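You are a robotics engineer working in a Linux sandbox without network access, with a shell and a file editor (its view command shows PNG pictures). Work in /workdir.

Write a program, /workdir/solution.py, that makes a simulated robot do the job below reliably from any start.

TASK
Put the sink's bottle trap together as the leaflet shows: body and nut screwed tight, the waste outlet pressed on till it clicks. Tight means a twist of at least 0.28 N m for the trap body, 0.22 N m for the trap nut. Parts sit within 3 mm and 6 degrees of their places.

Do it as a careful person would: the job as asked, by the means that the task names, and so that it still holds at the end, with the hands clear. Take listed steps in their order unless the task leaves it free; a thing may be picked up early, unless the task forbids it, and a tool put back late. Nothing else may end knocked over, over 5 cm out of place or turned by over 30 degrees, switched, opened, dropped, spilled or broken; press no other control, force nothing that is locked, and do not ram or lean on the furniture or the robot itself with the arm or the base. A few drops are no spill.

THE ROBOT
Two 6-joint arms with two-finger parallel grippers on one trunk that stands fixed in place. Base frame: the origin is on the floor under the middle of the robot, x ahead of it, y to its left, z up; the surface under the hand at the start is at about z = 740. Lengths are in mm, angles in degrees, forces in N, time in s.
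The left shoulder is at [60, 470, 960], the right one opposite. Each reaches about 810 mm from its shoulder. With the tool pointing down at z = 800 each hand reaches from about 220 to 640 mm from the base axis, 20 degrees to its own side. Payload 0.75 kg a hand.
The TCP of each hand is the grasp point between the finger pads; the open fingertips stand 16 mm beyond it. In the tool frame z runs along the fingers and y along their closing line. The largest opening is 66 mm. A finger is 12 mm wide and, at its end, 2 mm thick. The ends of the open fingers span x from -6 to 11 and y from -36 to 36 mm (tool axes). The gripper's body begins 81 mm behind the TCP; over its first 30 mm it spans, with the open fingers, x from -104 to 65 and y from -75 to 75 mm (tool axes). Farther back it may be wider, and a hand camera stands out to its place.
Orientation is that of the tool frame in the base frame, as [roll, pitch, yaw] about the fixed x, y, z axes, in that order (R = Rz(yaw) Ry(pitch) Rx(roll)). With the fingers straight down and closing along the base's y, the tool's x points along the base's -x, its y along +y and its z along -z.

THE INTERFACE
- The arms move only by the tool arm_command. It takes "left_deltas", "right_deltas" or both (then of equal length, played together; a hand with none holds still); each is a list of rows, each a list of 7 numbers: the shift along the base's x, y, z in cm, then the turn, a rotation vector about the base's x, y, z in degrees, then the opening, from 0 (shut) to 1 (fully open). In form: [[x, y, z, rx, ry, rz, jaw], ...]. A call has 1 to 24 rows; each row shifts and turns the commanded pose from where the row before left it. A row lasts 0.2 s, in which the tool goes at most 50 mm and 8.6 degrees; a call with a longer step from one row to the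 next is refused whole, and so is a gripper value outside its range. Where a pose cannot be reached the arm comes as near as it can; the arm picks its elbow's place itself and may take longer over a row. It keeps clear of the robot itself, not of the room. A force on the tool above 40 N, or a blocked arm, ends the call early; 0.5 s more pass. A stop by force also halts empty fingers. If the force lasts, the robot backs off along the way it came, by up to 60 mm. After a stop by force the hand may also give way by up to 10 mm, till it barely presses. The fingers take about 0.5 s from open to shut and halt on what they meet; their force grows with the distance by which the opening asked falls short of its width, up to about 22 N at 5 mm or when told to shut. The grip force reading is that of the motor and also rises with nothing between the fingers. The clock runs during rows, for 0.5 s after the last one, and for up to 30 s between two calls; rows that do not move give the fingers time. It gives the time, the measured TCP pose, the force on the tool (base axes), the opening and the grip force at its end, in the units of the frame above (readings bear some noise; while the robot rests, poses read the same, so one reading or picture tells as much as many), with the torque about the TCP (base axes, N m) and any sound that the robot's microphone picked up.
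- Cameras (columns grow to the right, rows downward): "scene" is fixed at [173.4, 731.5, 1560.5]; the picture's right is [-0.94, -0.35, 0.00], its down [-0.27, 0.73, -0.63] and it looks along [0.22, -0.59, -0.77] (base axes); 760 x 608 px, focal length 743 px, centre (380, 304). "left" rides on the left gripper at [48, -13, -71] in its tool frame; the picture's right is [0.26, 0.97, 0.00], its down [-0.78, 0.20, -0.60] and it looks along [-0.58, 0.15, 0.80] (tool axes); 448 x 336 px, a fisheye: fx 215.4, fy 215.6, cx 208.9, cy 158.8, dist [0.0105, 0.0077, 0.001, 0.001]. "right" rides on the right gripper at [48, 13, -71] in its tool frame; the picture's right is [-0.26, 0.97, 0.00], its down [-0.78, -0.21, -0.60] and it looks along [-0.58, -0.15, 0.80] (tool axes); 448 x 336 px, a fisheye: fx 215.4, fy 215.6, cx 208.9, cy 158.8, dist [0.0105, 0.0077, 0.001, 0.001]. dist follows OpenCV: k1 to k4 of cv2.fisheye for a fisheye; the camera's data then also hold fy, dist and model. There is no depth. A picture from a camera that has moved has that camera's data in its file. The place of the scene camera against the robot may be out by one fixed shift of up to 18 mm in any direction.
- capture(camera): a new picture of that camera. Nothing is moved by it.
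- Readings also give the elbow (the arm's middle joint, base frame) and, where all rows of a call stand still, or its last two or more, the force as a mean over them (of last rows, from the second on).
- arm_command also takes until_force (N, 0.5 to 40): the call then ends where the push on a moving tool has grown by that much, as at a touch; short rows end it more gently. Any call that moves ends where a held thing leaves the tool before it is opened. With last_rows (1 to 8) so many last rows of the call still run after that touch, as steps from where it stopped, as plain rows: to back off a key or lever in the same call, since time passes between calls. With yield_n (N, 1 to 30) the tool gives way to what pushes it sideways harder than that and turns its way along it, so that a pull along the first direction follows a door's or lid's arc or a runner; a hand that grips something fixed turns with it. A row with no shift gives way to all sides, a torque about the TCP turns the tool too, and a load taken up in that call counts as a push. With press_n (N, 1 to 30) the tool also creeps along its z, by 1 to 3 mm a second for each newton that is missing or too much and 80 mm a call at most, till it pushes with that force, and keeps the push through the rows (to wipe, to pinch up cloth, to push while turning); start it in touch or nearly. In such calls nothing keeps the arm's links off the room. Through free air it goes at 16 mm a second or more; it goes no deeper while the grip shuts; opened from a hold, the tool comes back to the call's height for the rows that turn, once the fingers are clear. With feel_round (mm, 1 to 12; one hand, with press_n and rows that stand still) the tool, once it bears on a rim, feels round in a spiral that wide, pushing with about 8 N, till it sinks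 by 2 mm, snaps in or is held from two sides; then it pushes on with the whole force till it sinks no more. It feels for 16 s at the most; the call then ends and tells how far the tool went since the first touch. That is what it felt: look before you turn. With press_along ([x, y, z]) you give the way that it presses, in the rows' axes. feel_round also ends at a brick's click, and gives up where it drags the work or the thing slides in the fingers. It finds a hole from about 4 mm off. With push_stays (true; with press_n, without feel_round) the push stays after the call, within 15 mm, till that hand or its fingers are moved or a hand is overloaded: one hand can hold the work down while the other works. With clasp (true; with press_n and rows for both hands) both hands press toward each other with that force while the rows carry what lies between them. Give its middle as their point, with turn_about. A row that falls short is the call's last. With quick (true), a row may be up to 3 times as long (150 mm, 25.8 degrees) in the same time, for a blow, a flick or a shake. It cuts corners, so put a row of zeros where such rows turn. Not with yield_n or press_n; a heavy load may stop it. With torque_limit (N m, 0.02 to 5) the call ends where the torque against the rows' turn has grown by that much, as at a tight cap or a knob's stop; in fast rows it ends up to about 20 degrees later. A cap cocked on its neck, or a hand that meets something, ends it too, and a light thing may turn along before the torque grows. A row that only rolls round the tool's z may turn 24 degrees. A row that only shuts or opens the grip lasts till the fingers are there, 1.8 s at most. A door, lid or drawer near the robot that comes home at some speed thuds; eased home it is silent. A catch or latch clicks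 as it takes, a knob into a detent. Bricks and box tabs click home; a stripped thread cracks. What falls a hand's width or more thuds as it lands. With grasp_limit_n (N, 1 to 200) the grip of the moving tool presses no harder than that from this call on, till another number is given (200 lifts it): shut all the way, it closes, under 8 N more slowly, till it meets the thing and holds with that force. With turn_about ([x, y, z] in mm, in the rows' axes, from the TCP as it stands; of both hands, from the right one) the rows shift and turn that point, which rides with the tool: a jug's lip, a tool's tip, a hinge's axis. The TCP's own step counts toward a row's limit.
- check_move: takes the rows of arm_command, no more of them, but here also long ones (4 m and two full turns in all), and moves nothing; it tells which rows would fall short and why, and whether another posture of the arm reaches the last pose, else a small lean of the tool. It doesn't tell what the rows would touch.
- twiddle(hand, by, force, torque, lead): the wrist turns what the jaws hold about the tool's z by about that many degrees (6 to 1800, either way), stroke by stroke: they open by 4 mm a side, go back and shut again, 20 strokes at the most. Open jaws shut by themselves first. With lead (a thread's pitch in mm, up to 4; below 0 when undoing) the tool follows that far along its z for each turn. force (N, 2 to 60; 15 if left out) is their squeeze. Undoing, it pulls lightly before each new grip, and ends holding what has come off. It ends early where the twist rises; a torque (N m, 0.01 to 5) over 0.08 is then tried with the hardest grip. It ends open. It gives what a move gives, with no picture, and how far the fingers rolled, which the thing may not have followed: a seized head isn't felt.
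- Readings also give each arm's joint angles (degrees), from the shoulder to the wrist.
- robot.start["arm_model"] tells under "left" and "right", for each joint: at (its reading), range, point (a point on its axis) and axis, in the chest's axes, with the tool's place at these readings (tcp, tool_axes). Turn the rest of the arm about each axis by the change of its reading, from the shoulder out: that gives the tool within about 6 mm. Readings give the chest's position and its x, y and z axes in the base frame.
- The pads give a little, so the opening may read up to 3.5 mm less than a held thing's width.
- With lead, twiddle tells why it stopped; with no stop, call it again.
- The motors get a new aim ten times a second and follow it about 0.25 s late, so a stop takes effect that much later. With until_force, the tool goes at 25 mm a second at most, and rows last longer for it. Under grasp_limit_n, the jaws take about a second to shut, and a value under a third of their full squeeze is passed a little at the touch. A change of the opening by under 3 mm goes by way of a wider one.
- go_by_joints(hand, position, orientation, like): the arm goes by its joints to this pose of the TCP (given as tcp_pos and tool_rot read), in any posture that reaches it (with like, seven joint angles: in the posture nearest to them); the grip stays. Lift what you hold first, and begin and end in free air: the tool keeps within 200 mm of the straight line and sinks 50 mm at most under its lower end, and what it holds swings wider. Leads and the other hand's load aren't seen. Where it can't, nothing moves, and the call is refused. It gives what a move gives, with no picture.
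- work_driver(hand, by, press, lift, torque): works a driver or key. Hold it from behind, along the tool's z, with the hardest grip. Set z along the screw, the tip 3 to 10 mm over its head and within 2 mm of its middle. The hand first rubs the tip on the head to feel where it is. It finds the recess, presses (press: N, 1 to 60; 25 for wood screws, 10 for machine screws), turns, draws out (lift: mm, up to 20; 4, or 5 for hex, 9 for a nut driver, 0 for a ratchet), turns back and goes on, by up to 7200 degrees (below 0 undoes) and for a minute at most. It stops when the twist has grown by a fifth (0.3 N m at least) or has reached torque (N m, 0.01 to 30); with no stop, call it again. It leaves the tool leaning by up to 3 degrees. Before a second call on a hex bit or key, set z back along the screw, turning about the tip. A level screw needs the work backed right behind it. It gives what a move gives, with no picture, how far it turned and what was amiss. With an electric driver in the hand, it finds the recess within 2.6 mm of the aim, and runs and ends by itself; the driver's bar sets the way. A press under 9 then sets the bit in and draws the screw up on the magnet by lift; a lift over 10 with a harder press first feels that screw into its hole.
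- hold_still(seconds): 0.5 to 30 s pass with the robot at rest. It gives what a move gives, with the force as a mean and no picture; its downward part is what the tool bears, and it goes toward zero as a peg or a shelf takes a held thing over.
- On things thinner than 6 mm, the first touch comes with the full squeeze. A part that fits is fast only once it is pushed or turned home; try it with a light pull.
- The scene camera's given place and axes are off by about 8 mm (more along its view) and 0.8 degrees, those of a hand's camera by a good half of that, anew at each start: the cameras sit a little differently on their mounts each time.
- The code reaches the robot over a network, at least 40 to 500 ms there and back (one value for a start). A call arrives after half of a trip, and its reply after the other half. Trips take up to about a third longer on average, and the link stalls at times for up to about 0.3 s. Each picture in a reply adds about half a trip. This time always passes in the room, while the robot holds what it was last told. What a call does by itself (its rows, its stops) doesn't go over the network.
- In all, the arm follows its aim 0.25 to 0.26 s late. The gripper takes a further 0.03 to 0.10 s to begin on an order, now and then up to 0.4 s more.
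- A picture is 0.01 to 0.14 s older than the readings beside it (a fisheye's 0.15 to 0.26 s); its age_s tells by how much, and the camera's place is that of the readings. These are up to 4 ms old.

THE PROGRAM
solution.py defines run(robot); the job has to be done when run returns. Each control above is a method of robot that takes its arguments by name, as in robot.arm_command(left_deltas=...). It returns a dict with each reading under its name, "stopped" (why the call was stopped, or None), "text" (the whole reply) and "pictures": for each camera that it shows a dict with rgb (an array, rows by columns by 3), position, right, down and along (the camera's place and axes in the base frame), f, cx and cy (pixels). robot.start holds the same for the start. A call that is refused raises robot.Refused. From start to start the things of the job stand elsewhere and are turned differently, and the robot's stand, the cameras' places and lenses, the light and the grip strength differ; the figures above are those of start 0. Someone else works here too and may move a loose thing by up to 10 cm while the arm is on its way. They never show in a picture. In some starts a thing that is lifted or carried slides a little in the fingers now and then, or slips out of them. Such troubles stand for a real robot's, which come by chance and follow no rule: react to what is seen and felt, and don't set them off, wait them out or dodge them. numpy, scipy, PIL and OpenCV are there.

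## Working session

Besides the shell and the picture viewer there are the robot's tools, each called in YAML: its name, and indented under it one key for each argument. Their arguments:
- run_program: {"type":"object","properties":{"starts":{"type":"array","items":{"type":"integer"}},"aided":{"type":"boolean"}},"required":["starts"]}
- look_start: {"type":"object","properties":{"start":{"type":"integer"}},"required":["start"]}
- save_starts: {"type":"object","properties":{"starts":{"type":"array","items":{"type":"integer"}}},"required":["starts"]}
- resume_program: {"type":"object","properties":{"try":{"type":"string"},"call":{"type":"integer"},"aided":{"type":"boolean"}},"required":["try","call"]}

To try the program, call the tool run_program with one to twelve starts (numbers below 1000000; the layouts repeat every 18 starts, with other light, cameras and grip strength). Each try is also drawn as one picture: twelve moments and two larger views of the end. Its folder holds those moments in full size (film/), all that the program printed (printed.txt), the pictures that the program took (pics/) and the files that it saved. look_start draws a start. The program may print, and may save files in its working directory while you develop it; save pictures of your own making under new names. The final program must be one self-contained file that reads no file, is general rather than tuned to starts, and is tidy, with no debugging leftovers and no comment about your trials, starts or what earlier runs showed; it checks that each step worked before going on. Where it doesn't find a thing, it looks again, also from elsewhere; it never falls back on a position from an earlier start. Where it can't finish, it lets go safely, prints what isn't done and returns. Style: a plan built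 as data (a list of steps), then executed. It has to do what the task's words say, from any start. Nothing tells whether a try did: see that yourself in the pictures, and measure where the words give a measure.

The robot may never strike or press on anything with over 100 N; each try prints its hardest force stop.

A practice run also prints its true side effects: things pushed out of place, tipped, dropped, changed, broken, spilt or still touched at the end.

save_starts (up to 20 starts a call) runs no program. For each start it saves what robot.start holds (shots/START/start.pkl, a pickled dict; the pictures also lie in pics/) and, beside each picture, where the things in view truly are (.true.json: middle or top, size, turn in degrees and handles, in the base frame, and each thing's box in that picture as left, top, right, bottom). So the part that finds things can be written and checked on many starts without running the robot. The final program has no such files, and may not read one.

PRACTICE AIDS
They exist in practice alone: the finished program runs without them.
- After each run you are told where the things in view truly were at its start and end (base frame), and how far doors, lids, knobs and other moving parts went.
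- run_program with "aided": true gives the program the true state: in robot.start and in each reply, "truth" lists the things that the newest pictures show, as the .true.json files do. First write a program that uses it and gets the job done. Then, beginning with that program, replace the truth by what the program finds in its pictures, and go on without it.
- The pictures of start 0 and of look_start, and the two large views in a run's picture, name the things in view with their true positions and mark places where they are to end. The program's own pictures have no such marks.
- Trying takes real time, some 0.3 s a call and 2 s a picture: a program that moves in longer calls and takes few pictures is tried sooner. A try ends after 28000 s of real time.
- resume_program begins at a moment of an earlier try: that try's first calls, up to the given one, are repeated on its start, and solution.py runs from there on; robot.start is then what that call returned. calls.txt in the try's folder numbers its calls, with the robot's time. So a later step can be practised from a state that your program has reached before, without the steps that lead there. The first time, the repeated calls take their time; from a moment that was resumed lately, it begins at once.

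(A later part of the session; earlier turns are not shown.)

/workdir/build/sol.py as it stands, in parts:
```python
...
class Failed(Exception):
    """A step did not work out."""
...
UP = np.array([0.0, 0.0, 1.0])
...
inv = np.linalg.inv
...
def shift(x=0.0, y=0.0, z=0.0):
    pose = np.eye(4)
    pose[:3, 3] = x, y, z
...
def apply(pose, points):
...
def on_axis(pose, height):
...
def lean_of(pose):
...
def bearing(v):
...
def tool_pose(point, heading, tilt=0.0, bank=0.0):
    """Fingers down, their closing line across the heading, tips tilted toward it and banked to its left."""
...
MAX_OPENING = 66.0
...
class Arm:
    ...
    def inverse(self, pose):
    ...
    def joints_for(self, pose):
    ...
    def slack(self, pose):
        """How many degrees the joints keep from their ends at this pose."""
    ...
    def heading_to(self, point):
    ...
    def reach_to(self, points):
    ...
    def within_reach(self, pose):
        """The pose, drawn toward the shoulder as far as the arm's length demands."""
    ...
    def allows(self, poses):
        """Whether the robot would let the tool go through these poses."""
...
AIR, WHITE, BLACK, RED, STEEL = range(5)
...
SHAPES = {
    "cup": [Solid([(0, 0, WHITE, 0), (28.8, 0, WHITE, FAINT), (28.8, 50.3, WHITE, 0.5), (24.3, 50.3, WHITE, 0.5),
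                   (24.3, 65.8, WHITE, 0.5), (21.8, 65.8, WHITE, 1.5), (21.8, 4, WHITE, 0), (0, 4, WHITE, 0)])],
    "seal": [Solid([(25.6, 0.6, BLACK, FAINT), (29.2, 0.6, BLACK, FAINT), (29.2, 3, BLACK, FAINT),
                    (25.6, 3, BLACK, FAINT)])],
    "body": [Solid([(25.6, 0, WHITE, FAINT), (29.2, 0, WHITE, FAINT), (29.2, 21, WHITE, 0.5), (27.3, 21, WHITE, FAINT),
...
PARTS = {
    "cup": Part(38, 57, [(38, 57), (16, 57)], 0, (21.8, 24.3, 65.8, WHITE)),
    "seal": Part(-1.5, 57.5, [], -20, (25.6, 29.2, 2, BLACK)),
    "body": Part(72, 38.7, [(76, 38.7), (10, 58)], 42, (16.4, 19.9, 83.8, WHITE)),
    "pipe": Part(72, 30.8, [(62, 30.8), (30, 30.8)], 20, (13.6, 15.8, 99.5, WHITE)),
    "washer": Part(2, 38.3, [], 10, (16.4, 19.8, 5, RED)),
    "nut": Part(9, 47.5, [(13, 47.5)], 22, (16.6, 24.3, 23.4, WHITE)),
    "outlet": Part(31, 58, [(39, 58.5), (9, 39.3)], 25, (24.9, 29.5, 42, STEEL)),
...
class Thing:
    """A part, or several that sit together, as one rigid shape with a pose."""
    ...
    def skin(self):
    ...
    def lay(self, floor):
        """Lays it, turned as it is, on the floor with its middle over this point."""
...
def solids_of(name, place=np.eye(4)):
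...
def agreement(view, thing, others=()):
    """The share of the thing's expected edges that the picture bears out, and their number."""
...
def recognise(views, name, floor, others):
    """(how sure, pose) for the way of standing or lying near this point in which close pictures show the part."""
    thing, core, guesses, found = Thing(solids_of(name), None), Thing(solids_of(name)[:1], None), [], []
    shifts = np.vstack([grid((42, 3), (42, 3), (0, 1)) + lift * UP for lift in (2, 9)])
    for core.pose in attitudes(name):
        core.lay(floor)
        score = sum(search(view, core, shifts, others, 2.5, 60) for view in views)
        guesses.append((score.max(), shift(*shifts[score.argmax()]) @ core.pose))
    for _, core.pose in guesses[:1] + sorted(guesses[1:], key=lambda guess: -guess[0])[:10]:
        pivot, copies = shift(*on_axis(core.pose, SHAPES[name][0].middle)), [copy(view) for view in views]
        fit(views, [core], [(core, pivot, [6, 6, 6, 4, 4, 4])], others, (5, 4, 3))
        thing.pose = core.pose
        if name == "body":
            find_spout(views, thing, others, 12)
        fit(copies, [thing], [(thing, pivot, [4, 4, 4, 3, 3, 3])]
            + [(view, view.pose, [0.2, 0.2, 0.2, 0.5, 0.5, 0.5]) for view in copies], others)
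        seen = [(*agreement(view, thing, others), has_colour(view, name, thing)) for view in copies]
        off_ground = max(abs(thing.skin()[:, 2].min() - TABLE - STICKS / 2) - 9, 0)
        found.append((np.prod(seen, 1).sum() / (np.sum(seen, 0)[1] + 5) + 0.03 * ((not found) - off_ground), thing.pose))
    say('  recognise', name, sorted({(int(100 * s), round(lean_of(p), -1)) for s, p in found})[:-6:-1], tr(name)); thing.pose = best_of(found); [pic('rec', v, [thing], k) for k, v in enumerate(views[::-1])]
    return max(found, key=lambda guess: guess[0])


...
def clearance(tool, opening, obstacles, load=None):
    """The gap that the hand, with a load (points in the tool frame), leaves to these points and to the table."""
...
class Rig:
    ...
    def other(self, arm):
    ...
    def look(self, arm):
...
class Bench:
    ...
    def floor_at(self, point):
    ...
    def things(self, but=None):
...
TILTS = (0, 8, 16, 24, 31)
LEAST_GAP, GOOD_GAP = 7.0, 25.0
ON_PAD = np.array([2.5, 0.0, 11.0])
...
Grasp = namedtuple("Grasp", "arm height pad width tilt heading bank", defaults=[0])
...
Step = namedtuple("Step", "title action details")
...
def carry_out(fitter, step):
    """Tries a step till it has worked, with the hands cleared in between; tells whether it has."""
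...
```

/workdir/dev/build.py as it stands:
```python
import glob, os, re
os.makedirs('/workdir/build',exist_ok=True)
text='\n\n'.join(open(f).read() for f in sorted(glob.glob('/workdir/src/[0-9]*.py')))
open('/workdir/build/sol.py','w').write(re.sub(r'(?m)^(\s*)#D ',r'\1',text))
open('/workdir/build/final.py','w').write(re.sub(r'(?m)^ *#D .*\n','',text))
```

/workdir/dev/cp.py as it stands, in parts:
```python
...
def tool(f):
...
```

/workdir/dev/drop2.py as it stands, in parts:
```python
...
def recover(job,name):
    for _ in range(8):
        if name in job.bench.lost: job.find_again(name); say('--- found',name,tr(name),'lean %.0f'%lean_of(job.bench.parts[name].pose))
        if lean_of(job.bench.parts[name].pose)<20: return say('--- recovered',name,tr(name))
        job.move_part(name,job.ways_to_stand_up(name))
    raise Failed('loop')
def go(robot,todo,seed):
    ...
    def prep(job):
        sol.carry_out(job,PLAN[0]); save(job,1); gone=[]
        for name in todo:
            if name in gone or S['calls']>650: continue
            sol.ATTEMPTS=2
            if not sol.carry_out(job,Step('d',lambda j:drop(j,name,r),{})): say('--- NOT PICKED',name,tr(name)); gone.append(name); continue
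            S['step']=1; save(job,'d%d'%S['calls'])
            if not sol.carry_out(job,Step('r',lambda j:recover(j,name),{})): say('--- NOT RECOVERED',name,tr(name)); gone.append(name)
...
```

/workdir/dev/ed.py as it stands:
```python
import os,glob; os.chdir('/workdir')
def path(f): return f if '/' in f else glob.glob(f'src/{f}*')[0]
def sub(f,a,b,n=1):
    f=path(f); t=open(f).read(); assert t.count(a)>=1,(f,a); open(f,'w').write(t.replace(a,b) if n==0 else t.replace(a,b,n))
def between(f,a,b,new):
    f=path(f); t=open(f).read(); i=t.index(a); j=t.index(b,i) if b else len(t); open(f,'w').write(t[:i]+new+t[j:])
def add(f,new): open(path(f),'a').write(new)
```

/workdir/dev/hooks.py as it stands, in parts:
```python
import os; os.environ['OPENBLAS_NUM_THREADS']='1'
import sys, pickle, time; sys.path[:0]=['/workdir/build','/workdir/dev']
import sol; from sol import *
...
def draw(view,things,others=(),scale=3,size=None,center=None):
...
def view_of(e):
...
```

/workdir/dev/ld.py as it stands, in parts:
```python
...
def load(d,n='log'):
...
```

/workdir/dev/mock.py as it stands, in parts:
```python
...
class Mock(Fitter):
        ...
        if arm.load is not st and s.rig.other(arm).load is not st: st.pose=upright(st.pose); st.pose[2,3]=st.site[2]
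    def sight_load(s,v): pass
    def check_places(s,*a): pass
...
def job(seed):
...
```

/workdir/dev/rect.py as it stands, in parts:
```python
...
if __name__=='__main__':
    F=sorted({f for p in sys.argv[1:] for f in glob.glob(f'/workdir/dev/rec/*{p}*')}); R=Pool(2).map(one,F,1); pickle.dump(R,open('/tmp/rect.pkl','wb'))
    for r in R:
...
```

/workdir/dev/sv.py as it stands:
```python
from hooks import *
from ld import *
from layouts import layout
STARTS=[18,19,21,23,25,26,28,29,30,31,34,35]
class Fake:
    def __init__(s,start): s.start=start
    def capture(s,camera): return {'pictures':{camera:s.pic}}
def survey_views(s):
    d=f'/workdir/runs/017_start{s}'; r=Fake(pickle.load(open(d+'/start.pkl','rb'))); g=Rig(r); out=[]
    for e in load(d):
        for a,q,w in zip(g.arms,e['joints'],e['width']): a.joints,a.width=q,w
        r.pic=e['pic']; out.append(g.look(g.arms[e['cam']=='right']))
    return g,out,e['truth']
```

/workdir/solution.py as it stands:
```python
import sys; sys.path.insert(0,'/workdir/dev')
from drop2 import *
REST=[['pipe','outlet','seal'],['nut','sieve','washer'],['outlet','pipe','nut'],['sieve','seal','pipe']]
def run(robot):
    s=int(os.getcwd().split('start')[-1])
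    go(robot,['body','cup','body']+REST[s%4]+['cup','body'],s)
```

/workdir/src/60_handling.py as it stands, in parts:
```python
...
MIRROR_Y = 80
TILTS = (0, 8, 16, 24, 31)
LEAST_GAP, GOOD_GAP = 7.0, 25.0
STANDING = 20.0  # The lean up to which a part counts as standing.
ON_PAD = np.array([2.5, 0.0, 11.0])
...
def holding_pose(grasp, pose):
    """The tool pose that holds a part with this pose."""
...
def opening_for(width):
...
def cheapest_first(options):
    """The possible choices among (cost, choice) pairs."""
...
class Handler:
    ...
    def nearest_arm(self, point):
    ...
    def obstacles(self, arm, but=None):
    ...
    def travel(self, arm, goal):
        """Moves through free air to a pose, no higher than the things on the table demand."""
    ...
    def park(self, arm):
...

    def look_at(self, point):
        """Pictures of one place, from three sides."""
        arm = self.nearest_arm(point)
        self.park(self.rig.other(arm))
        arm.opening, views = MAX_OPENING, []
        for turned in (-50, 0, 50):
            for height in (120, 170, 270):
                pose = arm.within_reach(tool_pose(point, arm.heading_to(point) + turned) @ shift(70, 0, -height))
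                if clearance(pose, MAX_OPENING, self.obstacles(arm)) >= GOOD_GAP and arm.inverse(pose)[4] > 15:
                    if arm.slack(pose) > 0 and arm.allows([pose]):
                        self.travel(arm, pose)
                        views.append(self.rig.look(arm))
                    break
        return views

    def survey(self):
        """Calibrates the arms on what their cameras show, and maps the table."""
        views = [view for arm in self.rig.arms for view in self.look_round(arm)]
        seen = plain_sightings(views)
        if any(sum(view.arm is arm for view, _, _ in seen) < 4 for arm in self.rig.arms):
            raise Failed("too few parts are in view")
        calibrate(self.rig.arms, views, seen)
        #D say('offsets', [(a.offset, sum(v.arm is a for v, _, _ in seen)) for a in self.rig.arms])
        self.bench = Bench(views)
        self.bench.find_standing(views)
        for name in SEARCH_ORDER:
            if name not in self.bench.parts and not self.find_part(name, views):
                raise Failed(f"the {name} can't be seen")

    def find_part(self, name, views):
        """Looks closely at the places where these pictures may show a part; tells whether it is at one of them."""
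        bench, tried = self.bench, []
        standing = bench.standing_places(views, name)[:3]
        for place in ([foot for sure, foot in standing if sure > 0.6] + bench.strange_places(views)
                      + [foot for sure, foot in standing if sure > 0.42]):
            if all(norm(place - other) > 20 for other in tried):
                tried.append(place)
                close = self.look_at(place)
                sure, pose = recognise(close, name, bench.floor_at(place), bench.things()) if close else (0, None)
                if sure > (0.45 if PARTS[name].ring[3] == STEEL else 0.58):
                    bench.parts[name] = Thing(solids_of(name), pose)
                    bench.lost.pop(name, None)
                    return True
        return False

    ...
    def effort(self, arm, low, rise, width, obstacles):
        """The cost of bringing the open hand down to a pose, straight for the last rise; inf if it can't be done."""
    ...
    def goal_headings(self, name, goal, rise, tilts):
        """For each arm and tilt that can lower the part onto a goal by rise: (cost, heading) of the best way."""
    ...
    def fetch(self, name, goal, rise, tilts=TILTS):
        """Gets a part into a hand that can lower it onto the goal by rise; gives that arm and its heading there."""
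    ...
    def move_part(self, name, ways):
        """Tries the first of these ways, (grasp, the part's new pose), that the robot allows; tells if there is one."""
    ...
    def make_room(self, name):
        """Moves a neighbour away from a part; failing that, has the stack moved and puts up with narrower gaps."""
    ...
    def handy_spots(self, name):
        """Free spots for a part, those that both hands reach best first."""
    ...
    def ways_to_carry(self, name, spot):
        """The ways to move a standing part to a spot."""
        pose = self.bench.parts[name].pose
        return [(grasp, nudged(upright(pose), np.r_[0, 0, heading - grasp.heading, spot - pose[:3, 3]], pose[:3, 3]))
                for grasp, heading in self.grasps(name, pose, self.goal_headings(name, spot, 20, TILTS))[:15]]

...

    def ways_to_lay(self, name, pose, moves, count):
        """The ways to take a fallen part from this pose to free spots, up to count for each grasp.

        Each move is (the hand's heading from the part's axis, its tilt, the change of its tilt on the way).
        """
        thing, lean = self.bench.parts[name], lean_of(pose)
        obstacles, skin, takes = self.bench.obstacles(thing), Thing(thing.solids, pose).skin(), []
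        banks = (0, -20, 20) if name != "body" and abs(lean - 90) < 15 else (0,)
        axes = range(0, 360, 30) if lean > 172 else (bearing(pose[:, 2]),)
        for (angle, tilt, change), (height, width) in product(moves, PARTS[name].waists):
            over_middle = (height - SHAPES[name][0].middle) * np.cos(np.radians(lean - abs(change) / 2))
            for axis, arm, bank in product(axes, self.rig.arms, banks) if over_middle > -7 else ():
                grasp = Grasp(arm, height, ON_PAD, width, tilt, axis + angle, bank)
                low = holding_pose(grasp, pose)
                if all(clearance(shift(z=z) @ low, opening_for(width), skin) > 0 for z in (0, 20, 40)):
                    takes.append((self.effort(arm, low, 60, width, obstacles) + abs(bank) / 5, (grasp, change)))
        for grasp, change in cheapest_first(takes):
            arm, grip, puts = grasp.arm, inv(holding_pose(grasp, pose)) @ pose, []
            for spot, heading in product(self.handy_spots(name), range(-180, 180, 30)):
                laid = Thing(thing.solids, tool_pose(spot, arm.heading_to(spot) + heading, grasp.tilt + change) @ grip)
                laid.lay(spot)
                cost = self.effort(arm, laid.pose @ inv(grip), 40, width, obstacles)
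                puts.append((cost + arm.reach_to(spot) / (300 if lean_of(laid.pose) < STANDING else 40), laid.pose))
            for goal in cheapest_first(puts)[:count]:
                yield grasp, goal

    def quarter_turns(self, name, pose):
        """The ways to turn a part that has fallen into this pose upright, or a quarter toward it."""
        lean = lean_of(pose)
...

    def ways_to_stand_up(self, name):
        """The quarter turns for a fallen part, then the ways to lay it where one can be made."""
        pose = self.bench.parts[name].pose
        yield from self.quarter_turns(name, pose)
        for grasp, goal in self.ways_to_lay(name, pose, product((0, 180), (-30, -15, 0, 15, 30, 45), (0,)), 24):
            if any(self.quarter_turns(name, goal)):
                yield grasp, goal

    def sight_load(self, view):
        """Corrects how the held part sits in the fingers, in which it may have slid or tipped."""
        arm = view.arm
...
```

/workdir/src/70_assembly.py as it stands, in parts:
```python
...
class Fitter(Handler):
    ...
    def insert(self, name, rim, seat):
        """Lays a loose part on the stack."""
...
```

```bash
cd /workdir && for i in $(seq 57); do [ -s /tmp/rect.txt ] && break; sleep 10; done; cat /tmp/rect.txt
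```

```text
301_401_washer_pos 77 -> 0.78 BAD t180 -179 [-1.  0. -2.]
303_406_sieve_neg 27 -> 0.53 BAD t128 +14 [-64. 225.   0.]
307_324_cup_neg 36 -> 0.69 BAD t180 -62 [154. 198.  11.]
308_344_outlet_pos 31 -> 0.47 ok  t162 +0 [-3.  1.  2.]
308_362_outlet_pos 35 -> 0.48 ok  t162 -0 [-3.  1.  2.]
308_382_outlet_neg 35 -> 0.47 BAD t162 -75 [339. 534.   3.]
308_428_outlet_pos 32 -> 0.45 ok  t162 +0 [-4.  1.  3.]
308_452_outlet_pos 35 -> 0.48 ok  t162 -0 [-3.  1.  2.]
308_476_outlet_pos 33 -> 0.46 ok  t162 +0 [-3.  1.  3.]
308_560_outlet_pos 31 -> 0.45 ok  t162 -0 [-3.  1.  3.]
308_574_outlet_neg 35 -> 0.48 BAD t162 -59 [151. 562.   5.]
309_476_nut_neg 37 -> 0.48 BAD t180 -76 [ 56. 129.  20.]
309_504_nut_pos 73 -> 0.58 BAD t180 -177 [-0.  2.  2.]
309_659_body_neg 36 -> 0.48 BAD t157 -82 [ 276. -185.   19.]
309_725_body_neg 38 -> 0.48 BAD t157 -83 [ 281. -185.   16.]
309_767_body_neg 34 -> 0.47 BAD t157 -82 [ 276. -186.   18.]
309_853_body_neg 38 -> 0.51 BAD t157 -61 [443. -79.   5.]
pos good 99 of 107 false 3 time 10.0 lean err 0.9
```

```bash
cd /workdir && python3 - <<'E'
import sys; sys.path.insert(0,'/workdir/dev')
from ed import *
sub('45','guesses[:1] + sorted(guesses[1:], key=lambda guess: -guess[0])[:10]','[guesses[0], guesses[-1], *sorted(guesses[1:-1], key=lambda guess: -guess[0])[:10]]')
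E
python3 dev/build.py; cat > dev/recv.py <<'E'
from hooks import *
import glob
from multiprocessing import Pool
LIVE['quiet']=1
def one(p):
    c=pickle.load(open(glob.glob(f'/workdir/dev/rec/*{p}*')[0],'rb')); V=[view_of(e) for e in c['E']]; n=c['name']; O=[Thing(solids_of(k),p) for k,p in c['others'].items()]
    s,P=sol.recognise(V,n,c['floor'],O); T=Thing(solids_of(n),P); ims=[]
    for k,v in enumerate(V):
        im=draw(v,[T] if k!=1 else [],O,scale=3,size=250,center=on_axis(P,SHAPES[n][0].middle)); cv2.putText(im,f"{p} {s:.2f} %.2f/%d"%agreement(v,T,O),(4,16),0,.5,(0,255,255),2); ims.append(im)
    return np.hstack((ims+[ims[0]*0]*2)[:3])
R=Pool(2).map(one,sys.argv[1:]); R+=[R[0]*0]*(len(R)%2)
cv2.imwrite('/tmp/a.png',np.vstack([np.hstack(R[i:i+2]) for i in range(0,len(R),2)]))
E
cd dev; python3 recv.py 308_344 308_452 308_382 308_574 303_406 309_504 301_401 307_324
```

```text
(no output)
```

View /tmp/a.png

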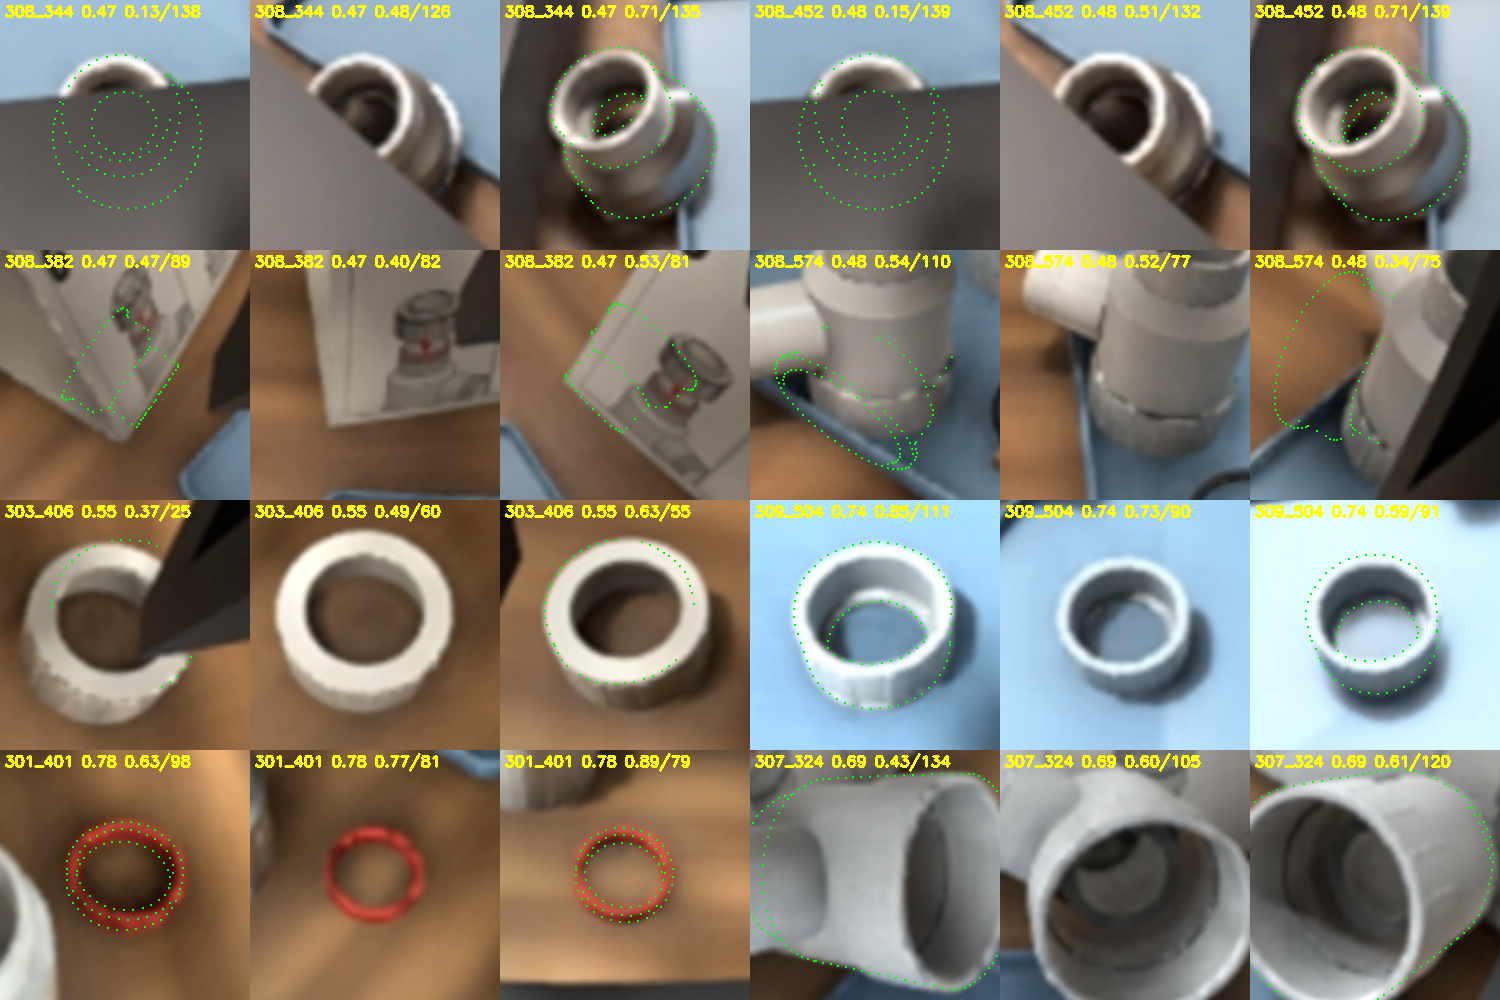

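```bash
cd /workdir && python3 - <<'E'
import sys; sys.path.insert(0,'/workdir/dev')
from ed import *
sub('60','if sure > (0.45 if PARTS[name].ring[3] == STEEL else 0.58):','if sure > 0.56:')
sub('45','''        found.append((np.prod(seen, 1).sum() / (np.sum(seen, 0)[1] + 5) + 0.03 * ((not found) - off_ground), thing.pose))
''','''        share = np.prod(seen, 1).sum() / (np.sum(seen, 0)[1] + 15)
        found.append((share + 0.03 * (lean_of(thing.pose) < 5) - 0.03 * off_ground, thing.pose))
''')
between('60','    def look_at(','    def survey','''    def look_at(self, point):
        """Pictures of one place, from three sides; near the robot the hand leans in, to see past the trunk."""
        arm, tilt = self.nearest_arm(point), np.interp(point[0], (220, 290), (-25, 0))
        self.park(self.rig.other(arm))
        arm.opening, views = MAX_OPENING, []
        for turned in (-50, 0, 50):
            for height in (120, 170, 270):
                pose = arm.within_reach(tool_pose(point, arm.heading_to(point) + turned, tilt) @ shift(70, 0, -height))
                if clearance(pose, MAX_OPENING, self.obstacles(arm)) >= GOOD_GAP and arm.inverse(pose)[4] > 15:
                    if arm.slack(pose) > 0 and arm.allows([pose]):
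                        self.travel(arm, pose)
                        views.append(self.rig.look(arm))
                    break
        return views

''')
E
python3 dev/build.py; python3 dev/lint.py | tail -4; cat > dev/stuck.py <<'E'
from mock import *
def case(a):
    run,st,name,rec=a
    J,s=pickle.load(open(f'/workdir/runs/{run[:3]}_start{run[4:]}/state_d{st}.pkl','rb')); J.__class__=Mock; J.rig.job=J; B=J.bench
    for n,t in B.parts.items(): t.solids=solids_of(n)
    f=glob.glob(f'/workdir/dev/rec/{run}_{rec:03d}*')[0]; c=pickle.load(open(f,'rb'))
    if 'pose' not in c: c['pose']=recognise([view_of(e) for e in c['E']],name,B.floor_at(np.array(c['truth']['centre'])),B.things())[1]; pickle.dump(c,open(f,'wb'))
    J.real={name:c['pose']}; J.moves=[]; J.slips=[]; J.ev=[]; J.picks=0; J.tight=99; J.least_gap=7; t=time.process_time()
    sol.say=lambda *a:a[0] in('  move','  grasp') and J.ev.append(' '.join(map(str,a[1:] if a[0]=='  move' else a[2:4]))); sol.save=lambda *a:0; sol.print=lambda t:J.ev.append(t.split(': ')[-1])
    ok=sol.carry_out(J,Step('r',lambda j:j.fetch(name,np.array([380.,60,740]),20),{}))
    return f"{a} {ok} {time.process_time()-t:.0f}s "+'; '.join(J.ev)
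C=[('030_303',54,'body',72),('030_307',56,'body',74),('030_308',326,'outlet',344),('030_309',153,'cup',171),('030_300',148,'cup',168),('030_303',360,'sieve',416),('030_310',127,'cup',148),('030_311',378,'pipe',396),('030_300',61,'body',79),('030_305',442,'body',562)]
if sys.argv[1:]: C=eval(sys.argv[1])
for r in Pool(2).map(case,C,1): print(r[:700])
E
cd dev; timeout 570 python3 stuck.py
```

```text
unused local inland distance
unused local quarter_turns by
unused local sits stack
long [] lines 2023
('030_303', 54, 'body', 72) True 2s body to [272.9 428.3 788.6] lean 111 to 111 at 10; left tilt 15 heading -6 bank 0; body to [400. 210. 744.] lean 111 to 0 at 76; left tilt -20 heading -46 bank 0; left tilt 0 heading -37 bank 0
('030_307', 56, 'body', 74) False 24s cup to [290.   0. 740.] lean 0 to 0 at 38; left tilt 0 heading -31 bank 0; no hand can get at the body.; no hand can get at the body.; no hand can get at the body.; no hand can get at the body.; no hand can get at the body.; no hand can get at the body.
('030_308', 326, 'outlet', 344) True 4s outlet to [ 309.5 -224.3  762.6] lean 162 to 72 at 9; right tilt -45 heading 7 bank 0; outlet to [ 294.1 -190.1  762.6] lean 72 to 72 at 39; right tilt 0 heading 16 bank 0; outlet to [ 330. -160.  744.] lean 72 to 0 at 39; right tilt -20 heading -102 bank 0; right tilt 8 heading 49 bank 0
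('030_309', 153, 'cup', 171) True 3s cup to [271.2 274.6 767.3] lean 74 to 74 at 16; left tilt 30 heading -76 bank 0; cup to [430. -40. 744.] lean 74 to 0 at 38; left tilt -35 heading 53 bank 0; right tilt 8 heading 49 bank 0
('030_300', 148, 'cup', 168) True 4s cup to [388.4 111.  771.7] lean 94 to 94 at 16; left tilt 45 heading -46 bank 0; cup to [420.  50. 740.] lean 94 to 0 at 38; left tilt -35 heading 16 bank 0; left tilt 0 heading -49 bank 0
('030_303', 360, 'sieve', 416) True 3s pipe to [480.  10. 740.] lean 0 to 0 at 72; right tilt 16 heading 41 bank 0; no hand can get at the sieve.; sieve to [ 288.  -211.1  755.1] lean 128 to 38 at 12; right tilt -35 heading 121 bank 0; sieve to [ 310. -190.  744.] lean 38 to 0 at 12; right tilt -20 heading 80 bank 0; right tilt 8 heading 48 bank 0
('030_310', 127, 'cup', 148) True 4s sieve to [290. -10. 740.] lean 0 to 0 at 25; left tilt 24 heading -33 bank 0; no hand can get at the cup.; cup to [ 347.2 -282.2  768.3] lean 81 to 81 at 16; right tilt 15 heading 67 bank 0; cup to [ 320. -300.  740.] lean 81 to 0 at 38; right tilt 45 heading 33 bank 0; right tilt 8 heading 33 bank 0
('030_311', 378, 'pipe', 396) True 2s nut to [490. 100. 740.] lean 0 to 0 at 9; left tilt 24 heading -12 bank 0; no hand can get at the pipe.; pipe to [ 340. -120.  744.] lean 90 to 0 at 62; right tilt -35 heading -104 bank 0; right tilt 16 heading 51 bank 0
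('030_300', 61, 'body', 79) True 1s body to [450. 230. 744.] lean 106 to 0 at 76; left tilt -20 heading 47 bank 0; left tilt 0 heading -32 bank 0
('030_305', 442, 'body', 562) True 7s no hand can get at the body.; body to [449.6 290.7 780.6] lean 104 to 104 at 10; left tilt 45 heading -66 bank 0; body to [330.  -0. 744.] lean 104 to 0 at 76; left tilt -20 heading -89 bank 0; left tilt 0 heading -76 bank 0
```

```bash
cd /workdir/dev && cat > /tmp/t.py <<'E'
import sys; sys.path.insert(0,'/workdir/dev')
from mock import *
J,s=pickle.load(open('/workdir/runs/030_start307/state_d56.pkl','rb')); B=J.bench
P=pickle.load(open(glob.glob('/workdir/dev/rec/030_307_074*')[0],'rb'))['pose']; th=B.parts['body']=Thing(solids_of('body'),P); O=B.obstacles(th); arm=J.rig.arms[0]
print(P[:3,3],bearing(P[:,2]),P[:3,0]*10); F=B.fixtures; print(F[(abs(F[:,1]-300)<11)&(F[:,0]>540)][:8].T)
for h,w in PARTS['body'].waists:
  for ang in (0,180):
    for t in (-45,-30,-15,0,15,30,45,60):
        low=holding_pose(Grasp(arm,h,ON_PAD,w,t,bearing(P[:,2])+ang),P)
        if h==10 or t==30: print(h,ang,t,'self',[round(clearance(shift(z=z)@low,opening_for(w),th.skin()),1) for z in (0,20,40)],'obs %.0f'%min(clearance(arm.within_reach(shift(z=z)@low),opening_for(w),O) for z in range(0,160,25)),'slack %.0f %.0f'%(arm.slack(low),arm.slack(shift(z=60)@low)),arm.joints_for(low)[4].round(),arm.joints_for(shift(z=60)@low)[4].round())
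E
python3 /tmp/t.py
```

```text
[584.  289.7 798.4] 3.8836212070230562 [2.1 8.5 4.8]
[[645. 650. 650. 655. 655. 660. 660. 665.]
 [310. 290. 310. 290. 310. 290. 310. 290.]
 [747. 754. 761. 768. 775. 782. 789. 796.]]
76 0 30 self [0.0, 0.0, 0.0] obs 0 slack 16 22 33.0 39.0
76 180 30 self [0.0, 0.0, 0.0] obs 17 slack -14 -13 118.0 123.0
10 0 -45 self [0.0, 0.0, 14.8] obs 0 slack -15 -15 132.0 137.0
10 0 -30 self [0.0, 5.2, 16.3] obs 0 slack -13 -13 121.0 126.0
10 0 -15 self [0.1, 6.9, 17.9] obs 0 slack -13 -13 108.0 114.0
10 0 0 self [3.9, 6.9, 18.2] obs 0 slack 12 16 75.0 83.0
10 0 15 self [3.9, 6.9, 17.4] obs 32 slack 22 28 50.0 58.0
10 0 30 self [3.9, 6.9, 15.7] obs 29 slack 28 34 29.0 37.0
10 0 45 self [3.9, 6.9, 14.5] obs 23 slack -6 14 22.0 24.0
10 0 60 self [3.9, 6.9, 14.2] obs 14 slack 26 16 -34.0 -30.0
10 180 -45 self [3.9, 6.9, 14.5] obs 21 slack -8 13 22.0 24.0
10 180 -30 self [3.9, 6.9, 15.7] obs 26 slack 28 35 29.0 36.0
10 180 -15 self [3.9, 6.9, 17.4] obs 35 slack 23 22 49.0 57.0
10 180 0 self [3.9, 6.9, 18.2] obs 29 slack 13 16 73.0 81.0
10 180 15 self [3.9, 6.9, 17.9] obs 21 slack -13 -13 109.0 114.0
10 180 30 self [0.0, 6.9, 16.3] obs 32 slack -13 -13 121.0 126.0
10 180 45 self [0.0, 2.7, 14.8] obs 30 slack -14 -15 132.0 137.0
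10 180 60 self [0.0, 0.0, 12.5] obs 14 slack -21 -25 143.0 147.0
```

```bash
cd /workdir && python3 - <<'E'
import sys; sys.path.insert(0,'/workdir/dev')
from ed import *
between('60','    def ways_to_lay(','    def quarter_turns','''    def fallen_grasps(self, name, pose, moves):
        """(grasp, change of tilt) of the ways, best first, to take up a part that has fallen into this pose.

        Each move is (the hand's heading from the part's axis, its tilt, the change of its tilt on the way).
        """
        thing, lean, options = self.bench.parts[name], lean_of(pose), []
        obstacles, skin = self.bench.obstacles(thing), Thing(thing.solids, pose).skin()
        banks = (0, -20, 20) if name != "body" and abs(lean - 90) < 15 else (0,)
        axes = range(0, 360, 30) if lean > 172 else (bearing(pose[:, 2]),)
        for (angle, tilt, change), (height, width), axis, bank in product(moves, PARTS[name].waists, axes, banks):
            grasp = Grasp(None, height, ON_PAD, width, tilt, axis + angle, bank)
            low = holding_pose(grasp, pose)
            held = apply(inv(low), skin) - ON_PAD
            over_floor = min(-(held @ tool[2, :3]).min() for tool in (low, tool_pose(UP, 0, tilt + change)))
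            if over_floor > 11 and all(clearance(shift(z=z) @ low, opening_for(width), skin) > 0 for z in (0, 20, 40)):
                options += [(self.effort(arm, low, 60, width, obstacles) + abs(bank) / 5 + 30 / over_floor,
                             (grasp._replace(arm=arm), change)) for arm in self.rig.arms]
        return cheapest_first(options)

    def ways_to_lay(self, name, pose, moves, count):
        """The ways to take a fallen part from this pose to free spots with these moves, up to count for each grasp."""
        thing, spots = self.bench.parts[name], self.handy_spots(name)
        obstacles = self.bench.obstacles(thing)
        for grasp, change in self.fallen_grasps(name, pose, moves):
            arm, grip, puts = grasp.arm, inv(holding_pose(grasp, pose)) @ pose, []
            for spot, heading in product(spots, range(-180, 180, 30)):
                laid = Thing(thing.solids, tool_pose(spot, arm.heading_to(spot) + heading, grasp.tilt + change) @ grip)
                laid.lay(spot)
                cost = self.effort(arm, laid.pose @ inv(grip), 40, grasp.width, obstacles)
                puts.append((cost + arm.reach_to(spot) / (300 if lean_of(laid.pose) < STANDING else 40), laid.pose))
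            for goal in cheapest_first(puts)[:count]:
                yield grasp, goal

''')
sub('32','[(13, 47.5)]','[(12, 47.5)]')
E
python3 dev/build.py; python3 dev/lint.py | tail -1; cd dev; timeout 270 python3 stuck.py | sed 's/to \[[^]]*\]//g; s/heading [-0-9]* //g; s/bank 0//g' | cut -c1-330; timeout 300 python3 mock.py 18 66 | cut -c1-260
```

```text
long [] lines 2030
('030_303', 54, 'body', 72) True 2s body  lean 111 to 111 at 10; left tilt 15 ; body  lean 111 to 0 at 76; left tilt -20 ; left tilt 0 
('030_307', 56, 'body', 74) False 127s cup  lean 0 to 0 at 38; left tilt 0 ; no hand can get at the body.; no hand can get at the body.; no hand can get at the body.; no hand can get at the body.; no hand can get at the body.; no hand can get at the body.
('030_308', 326, 'outlet', 344) True 5s outlet  lean 162 to 72 at 9; right tilt -45 ; outlet  lean 72 to 72 at 39; right tilt 0 ; outlet  lean 72 to 0 at 39; right tilt -20 ; right tilt 8 
('030_309', 153, 'cup', 171) True 3s cup  lean 74 to 74 at 16; left tilt 30 ; cup  lean 74 to 0 at 16; left tilt 45 ; left tilt 0 
('030_300', 148, 'cup', 168) True 6s cup  lean 94 to 94 at 16; left tilt 45 ; cup  lean 94 to 0 at 38; left tilt -35 ; left tilt 0 
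('030_303', 360, 'sieve', 416) True 3s pipe  lean 0 to 0 at 72; right tilt 16 ; no hand can get at the sieve.; sieve  lean 128 to 38 at 12; right tilt -35 ; sieve  lean 38 to 0 at 12; right tilt -20 ; right tilt 8 
('030_310', 127, 'cup', 148) True 5s sieve  lean 0 to 0 at 25; left tilt 24 ; no hand can get at the cup.; cup  lean 81 to 81 at 16; right tilt 15 ; cup  lean 81 to 0 at 38; right tilt 45 ; right tilt 8 
('030_311', 378, 'pipe', 396) True 2s nut  lean 0 to 0 at 9; left tilt 24 ; no hand can get at the pipe.; pipe  lean 90 to 0 at 30; right tilt -35 ; right tilt 16 
('030_300', 61, 'body', 79) True 1s body  lean 106 to 0 at 76; left tilt -20 ; left tilt 0 
('030_305', 442, 'body', 562) True 8s no hand can get at the body.; body  lean 104 to 104 at 10; left tilt 45 ; body  lean 104 to 0 at 76; left tilt -20 ; left tilt 0 
59 L5 FAIL press the outlet on site [376.  66.] picks 8 tight 15 42s | slip washer [280.  90.] lean 0 hd 0; moved outlet [610.   0.] lean 0 hd 0; no hand can get at the outlet.
47 of 48
```

```bash
cd /workdir && python3 - <<'E'
import sys; sys.path.insert(0,'/workdir/dev')
from ed import *
between('60','    def ways_to_stand_up(','    def sight_load','''    def ways_to_stand_up(self, name):
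        """The quarter turns for a fallen part, then the ways to lay it where one can be made, then anywhere free."""
        pose, level_moves = self.bench.parts[name].pose, list(product((0, 180), range(-30, 46, 15), (0,)))
        yield from self.quarter_turns(name, pose)
        for grasp, goal in islice(self.ways_to_lay(name, pose, level_moves, 24), 200):
            if any(self.quarter_turns(name, goal)):
                yield grasp, goal
        yield from self.ways_to_lay(name, pose, level_moves, 1)

''')
sub('60','self.goal_headings(name, spot, 20, TILTS))[:15]]','self.goal_headings(name, spot, 20, FAR_TILTS))[:15]]')
sub('60','TILTS = (0, 8, 16, 24, 31)\n','TILTS = (0, 8, 16, 24, 31)\nFAR_TILTS = (*TILTS, 40, 50)\n')
sub('dev/drop2.py',"        job.move_part(name,job.ways_to_stand_up(name))\n","        if not job.move_part(name,job.ways_to_stand_up(name)): job.make_room(name); raise Failed('no hand')\n")
sub('dev/drop2.py',"sol.ATTEMPTS=2","sol.ATTEMPTS=3")
sub('dev/drop2.py',"S['calls']>650","S['calls']>560")
E
python3 dev/build.py; python3 dev/lint.py | tail -1; cd dev; timeout 170 python3 stuck.py "[('030_307',56,'body',74)]" | sed 's/to \[[^]]*\]//g; s/heading [-0-9]* //g; s/bank 0//g' | cut -c1-330; timeout 400 python3 mock.py 54 126 | cut -c1-260
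```

```text
long [] lines 2032
96 L6 FAIL screw the nut on site [366. -46.] picks 7 tight 25 4s | slip nut [ 720. -140.] lean 90 hd 121; no hand can get at the nut.
97 L7 FAIL screw the nut on site [346.  16.] picks 7 tight 42 4s | moved seal [290. 400.] lean 0 hd 0; slip nut [600. -40.] lean 90 hd -69; no hand can get at the nut.
100 L10 FAIL press the outlet on site [ 395. -185.] picks 11 tight 38 7s | moved outlet [ 630. -180.] lean 0 hd 0; slip outlet [ 680. -160.] lean 162 hd 107; no hand can get at the outlet.
121 L13 ok site [396.  65.] picks 12 tight 11 8s | moved body [340. 320.] lean 0 hd 0; slip nut [400. 160.] lean 90 hd 73; the left hand has no free way.
69 of 72
```

```bash
cd /workdir && python3 dev/build.py && cp build/final.py solution.py && python3 dev/lint.py | head -20; wc -l solution.py; ls; ls src
```

```text
unused []
unused local plain_sightings name
unused local residuals places
undefined top self
unused local inland distance
unused local fallen_grasps obstacles
unused local quarter_turns by
unused local sits stack
long [] lines 2032
2032 solution.py
build
dev
old
pics
runs
shots
solution.py
src
src_019
src_020
src_024
src_025
src_026
src_029
start0
state_c0.pkl
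view
00_head.py
10_geometry.py
20_arm.py
30_shapes.py
31_profiles.py
32_parts.py
40_vision.py
45_spotting.py
50_rig.py
55_bench.py
60_handling.py
70_assembly.py
90_plan.py
```

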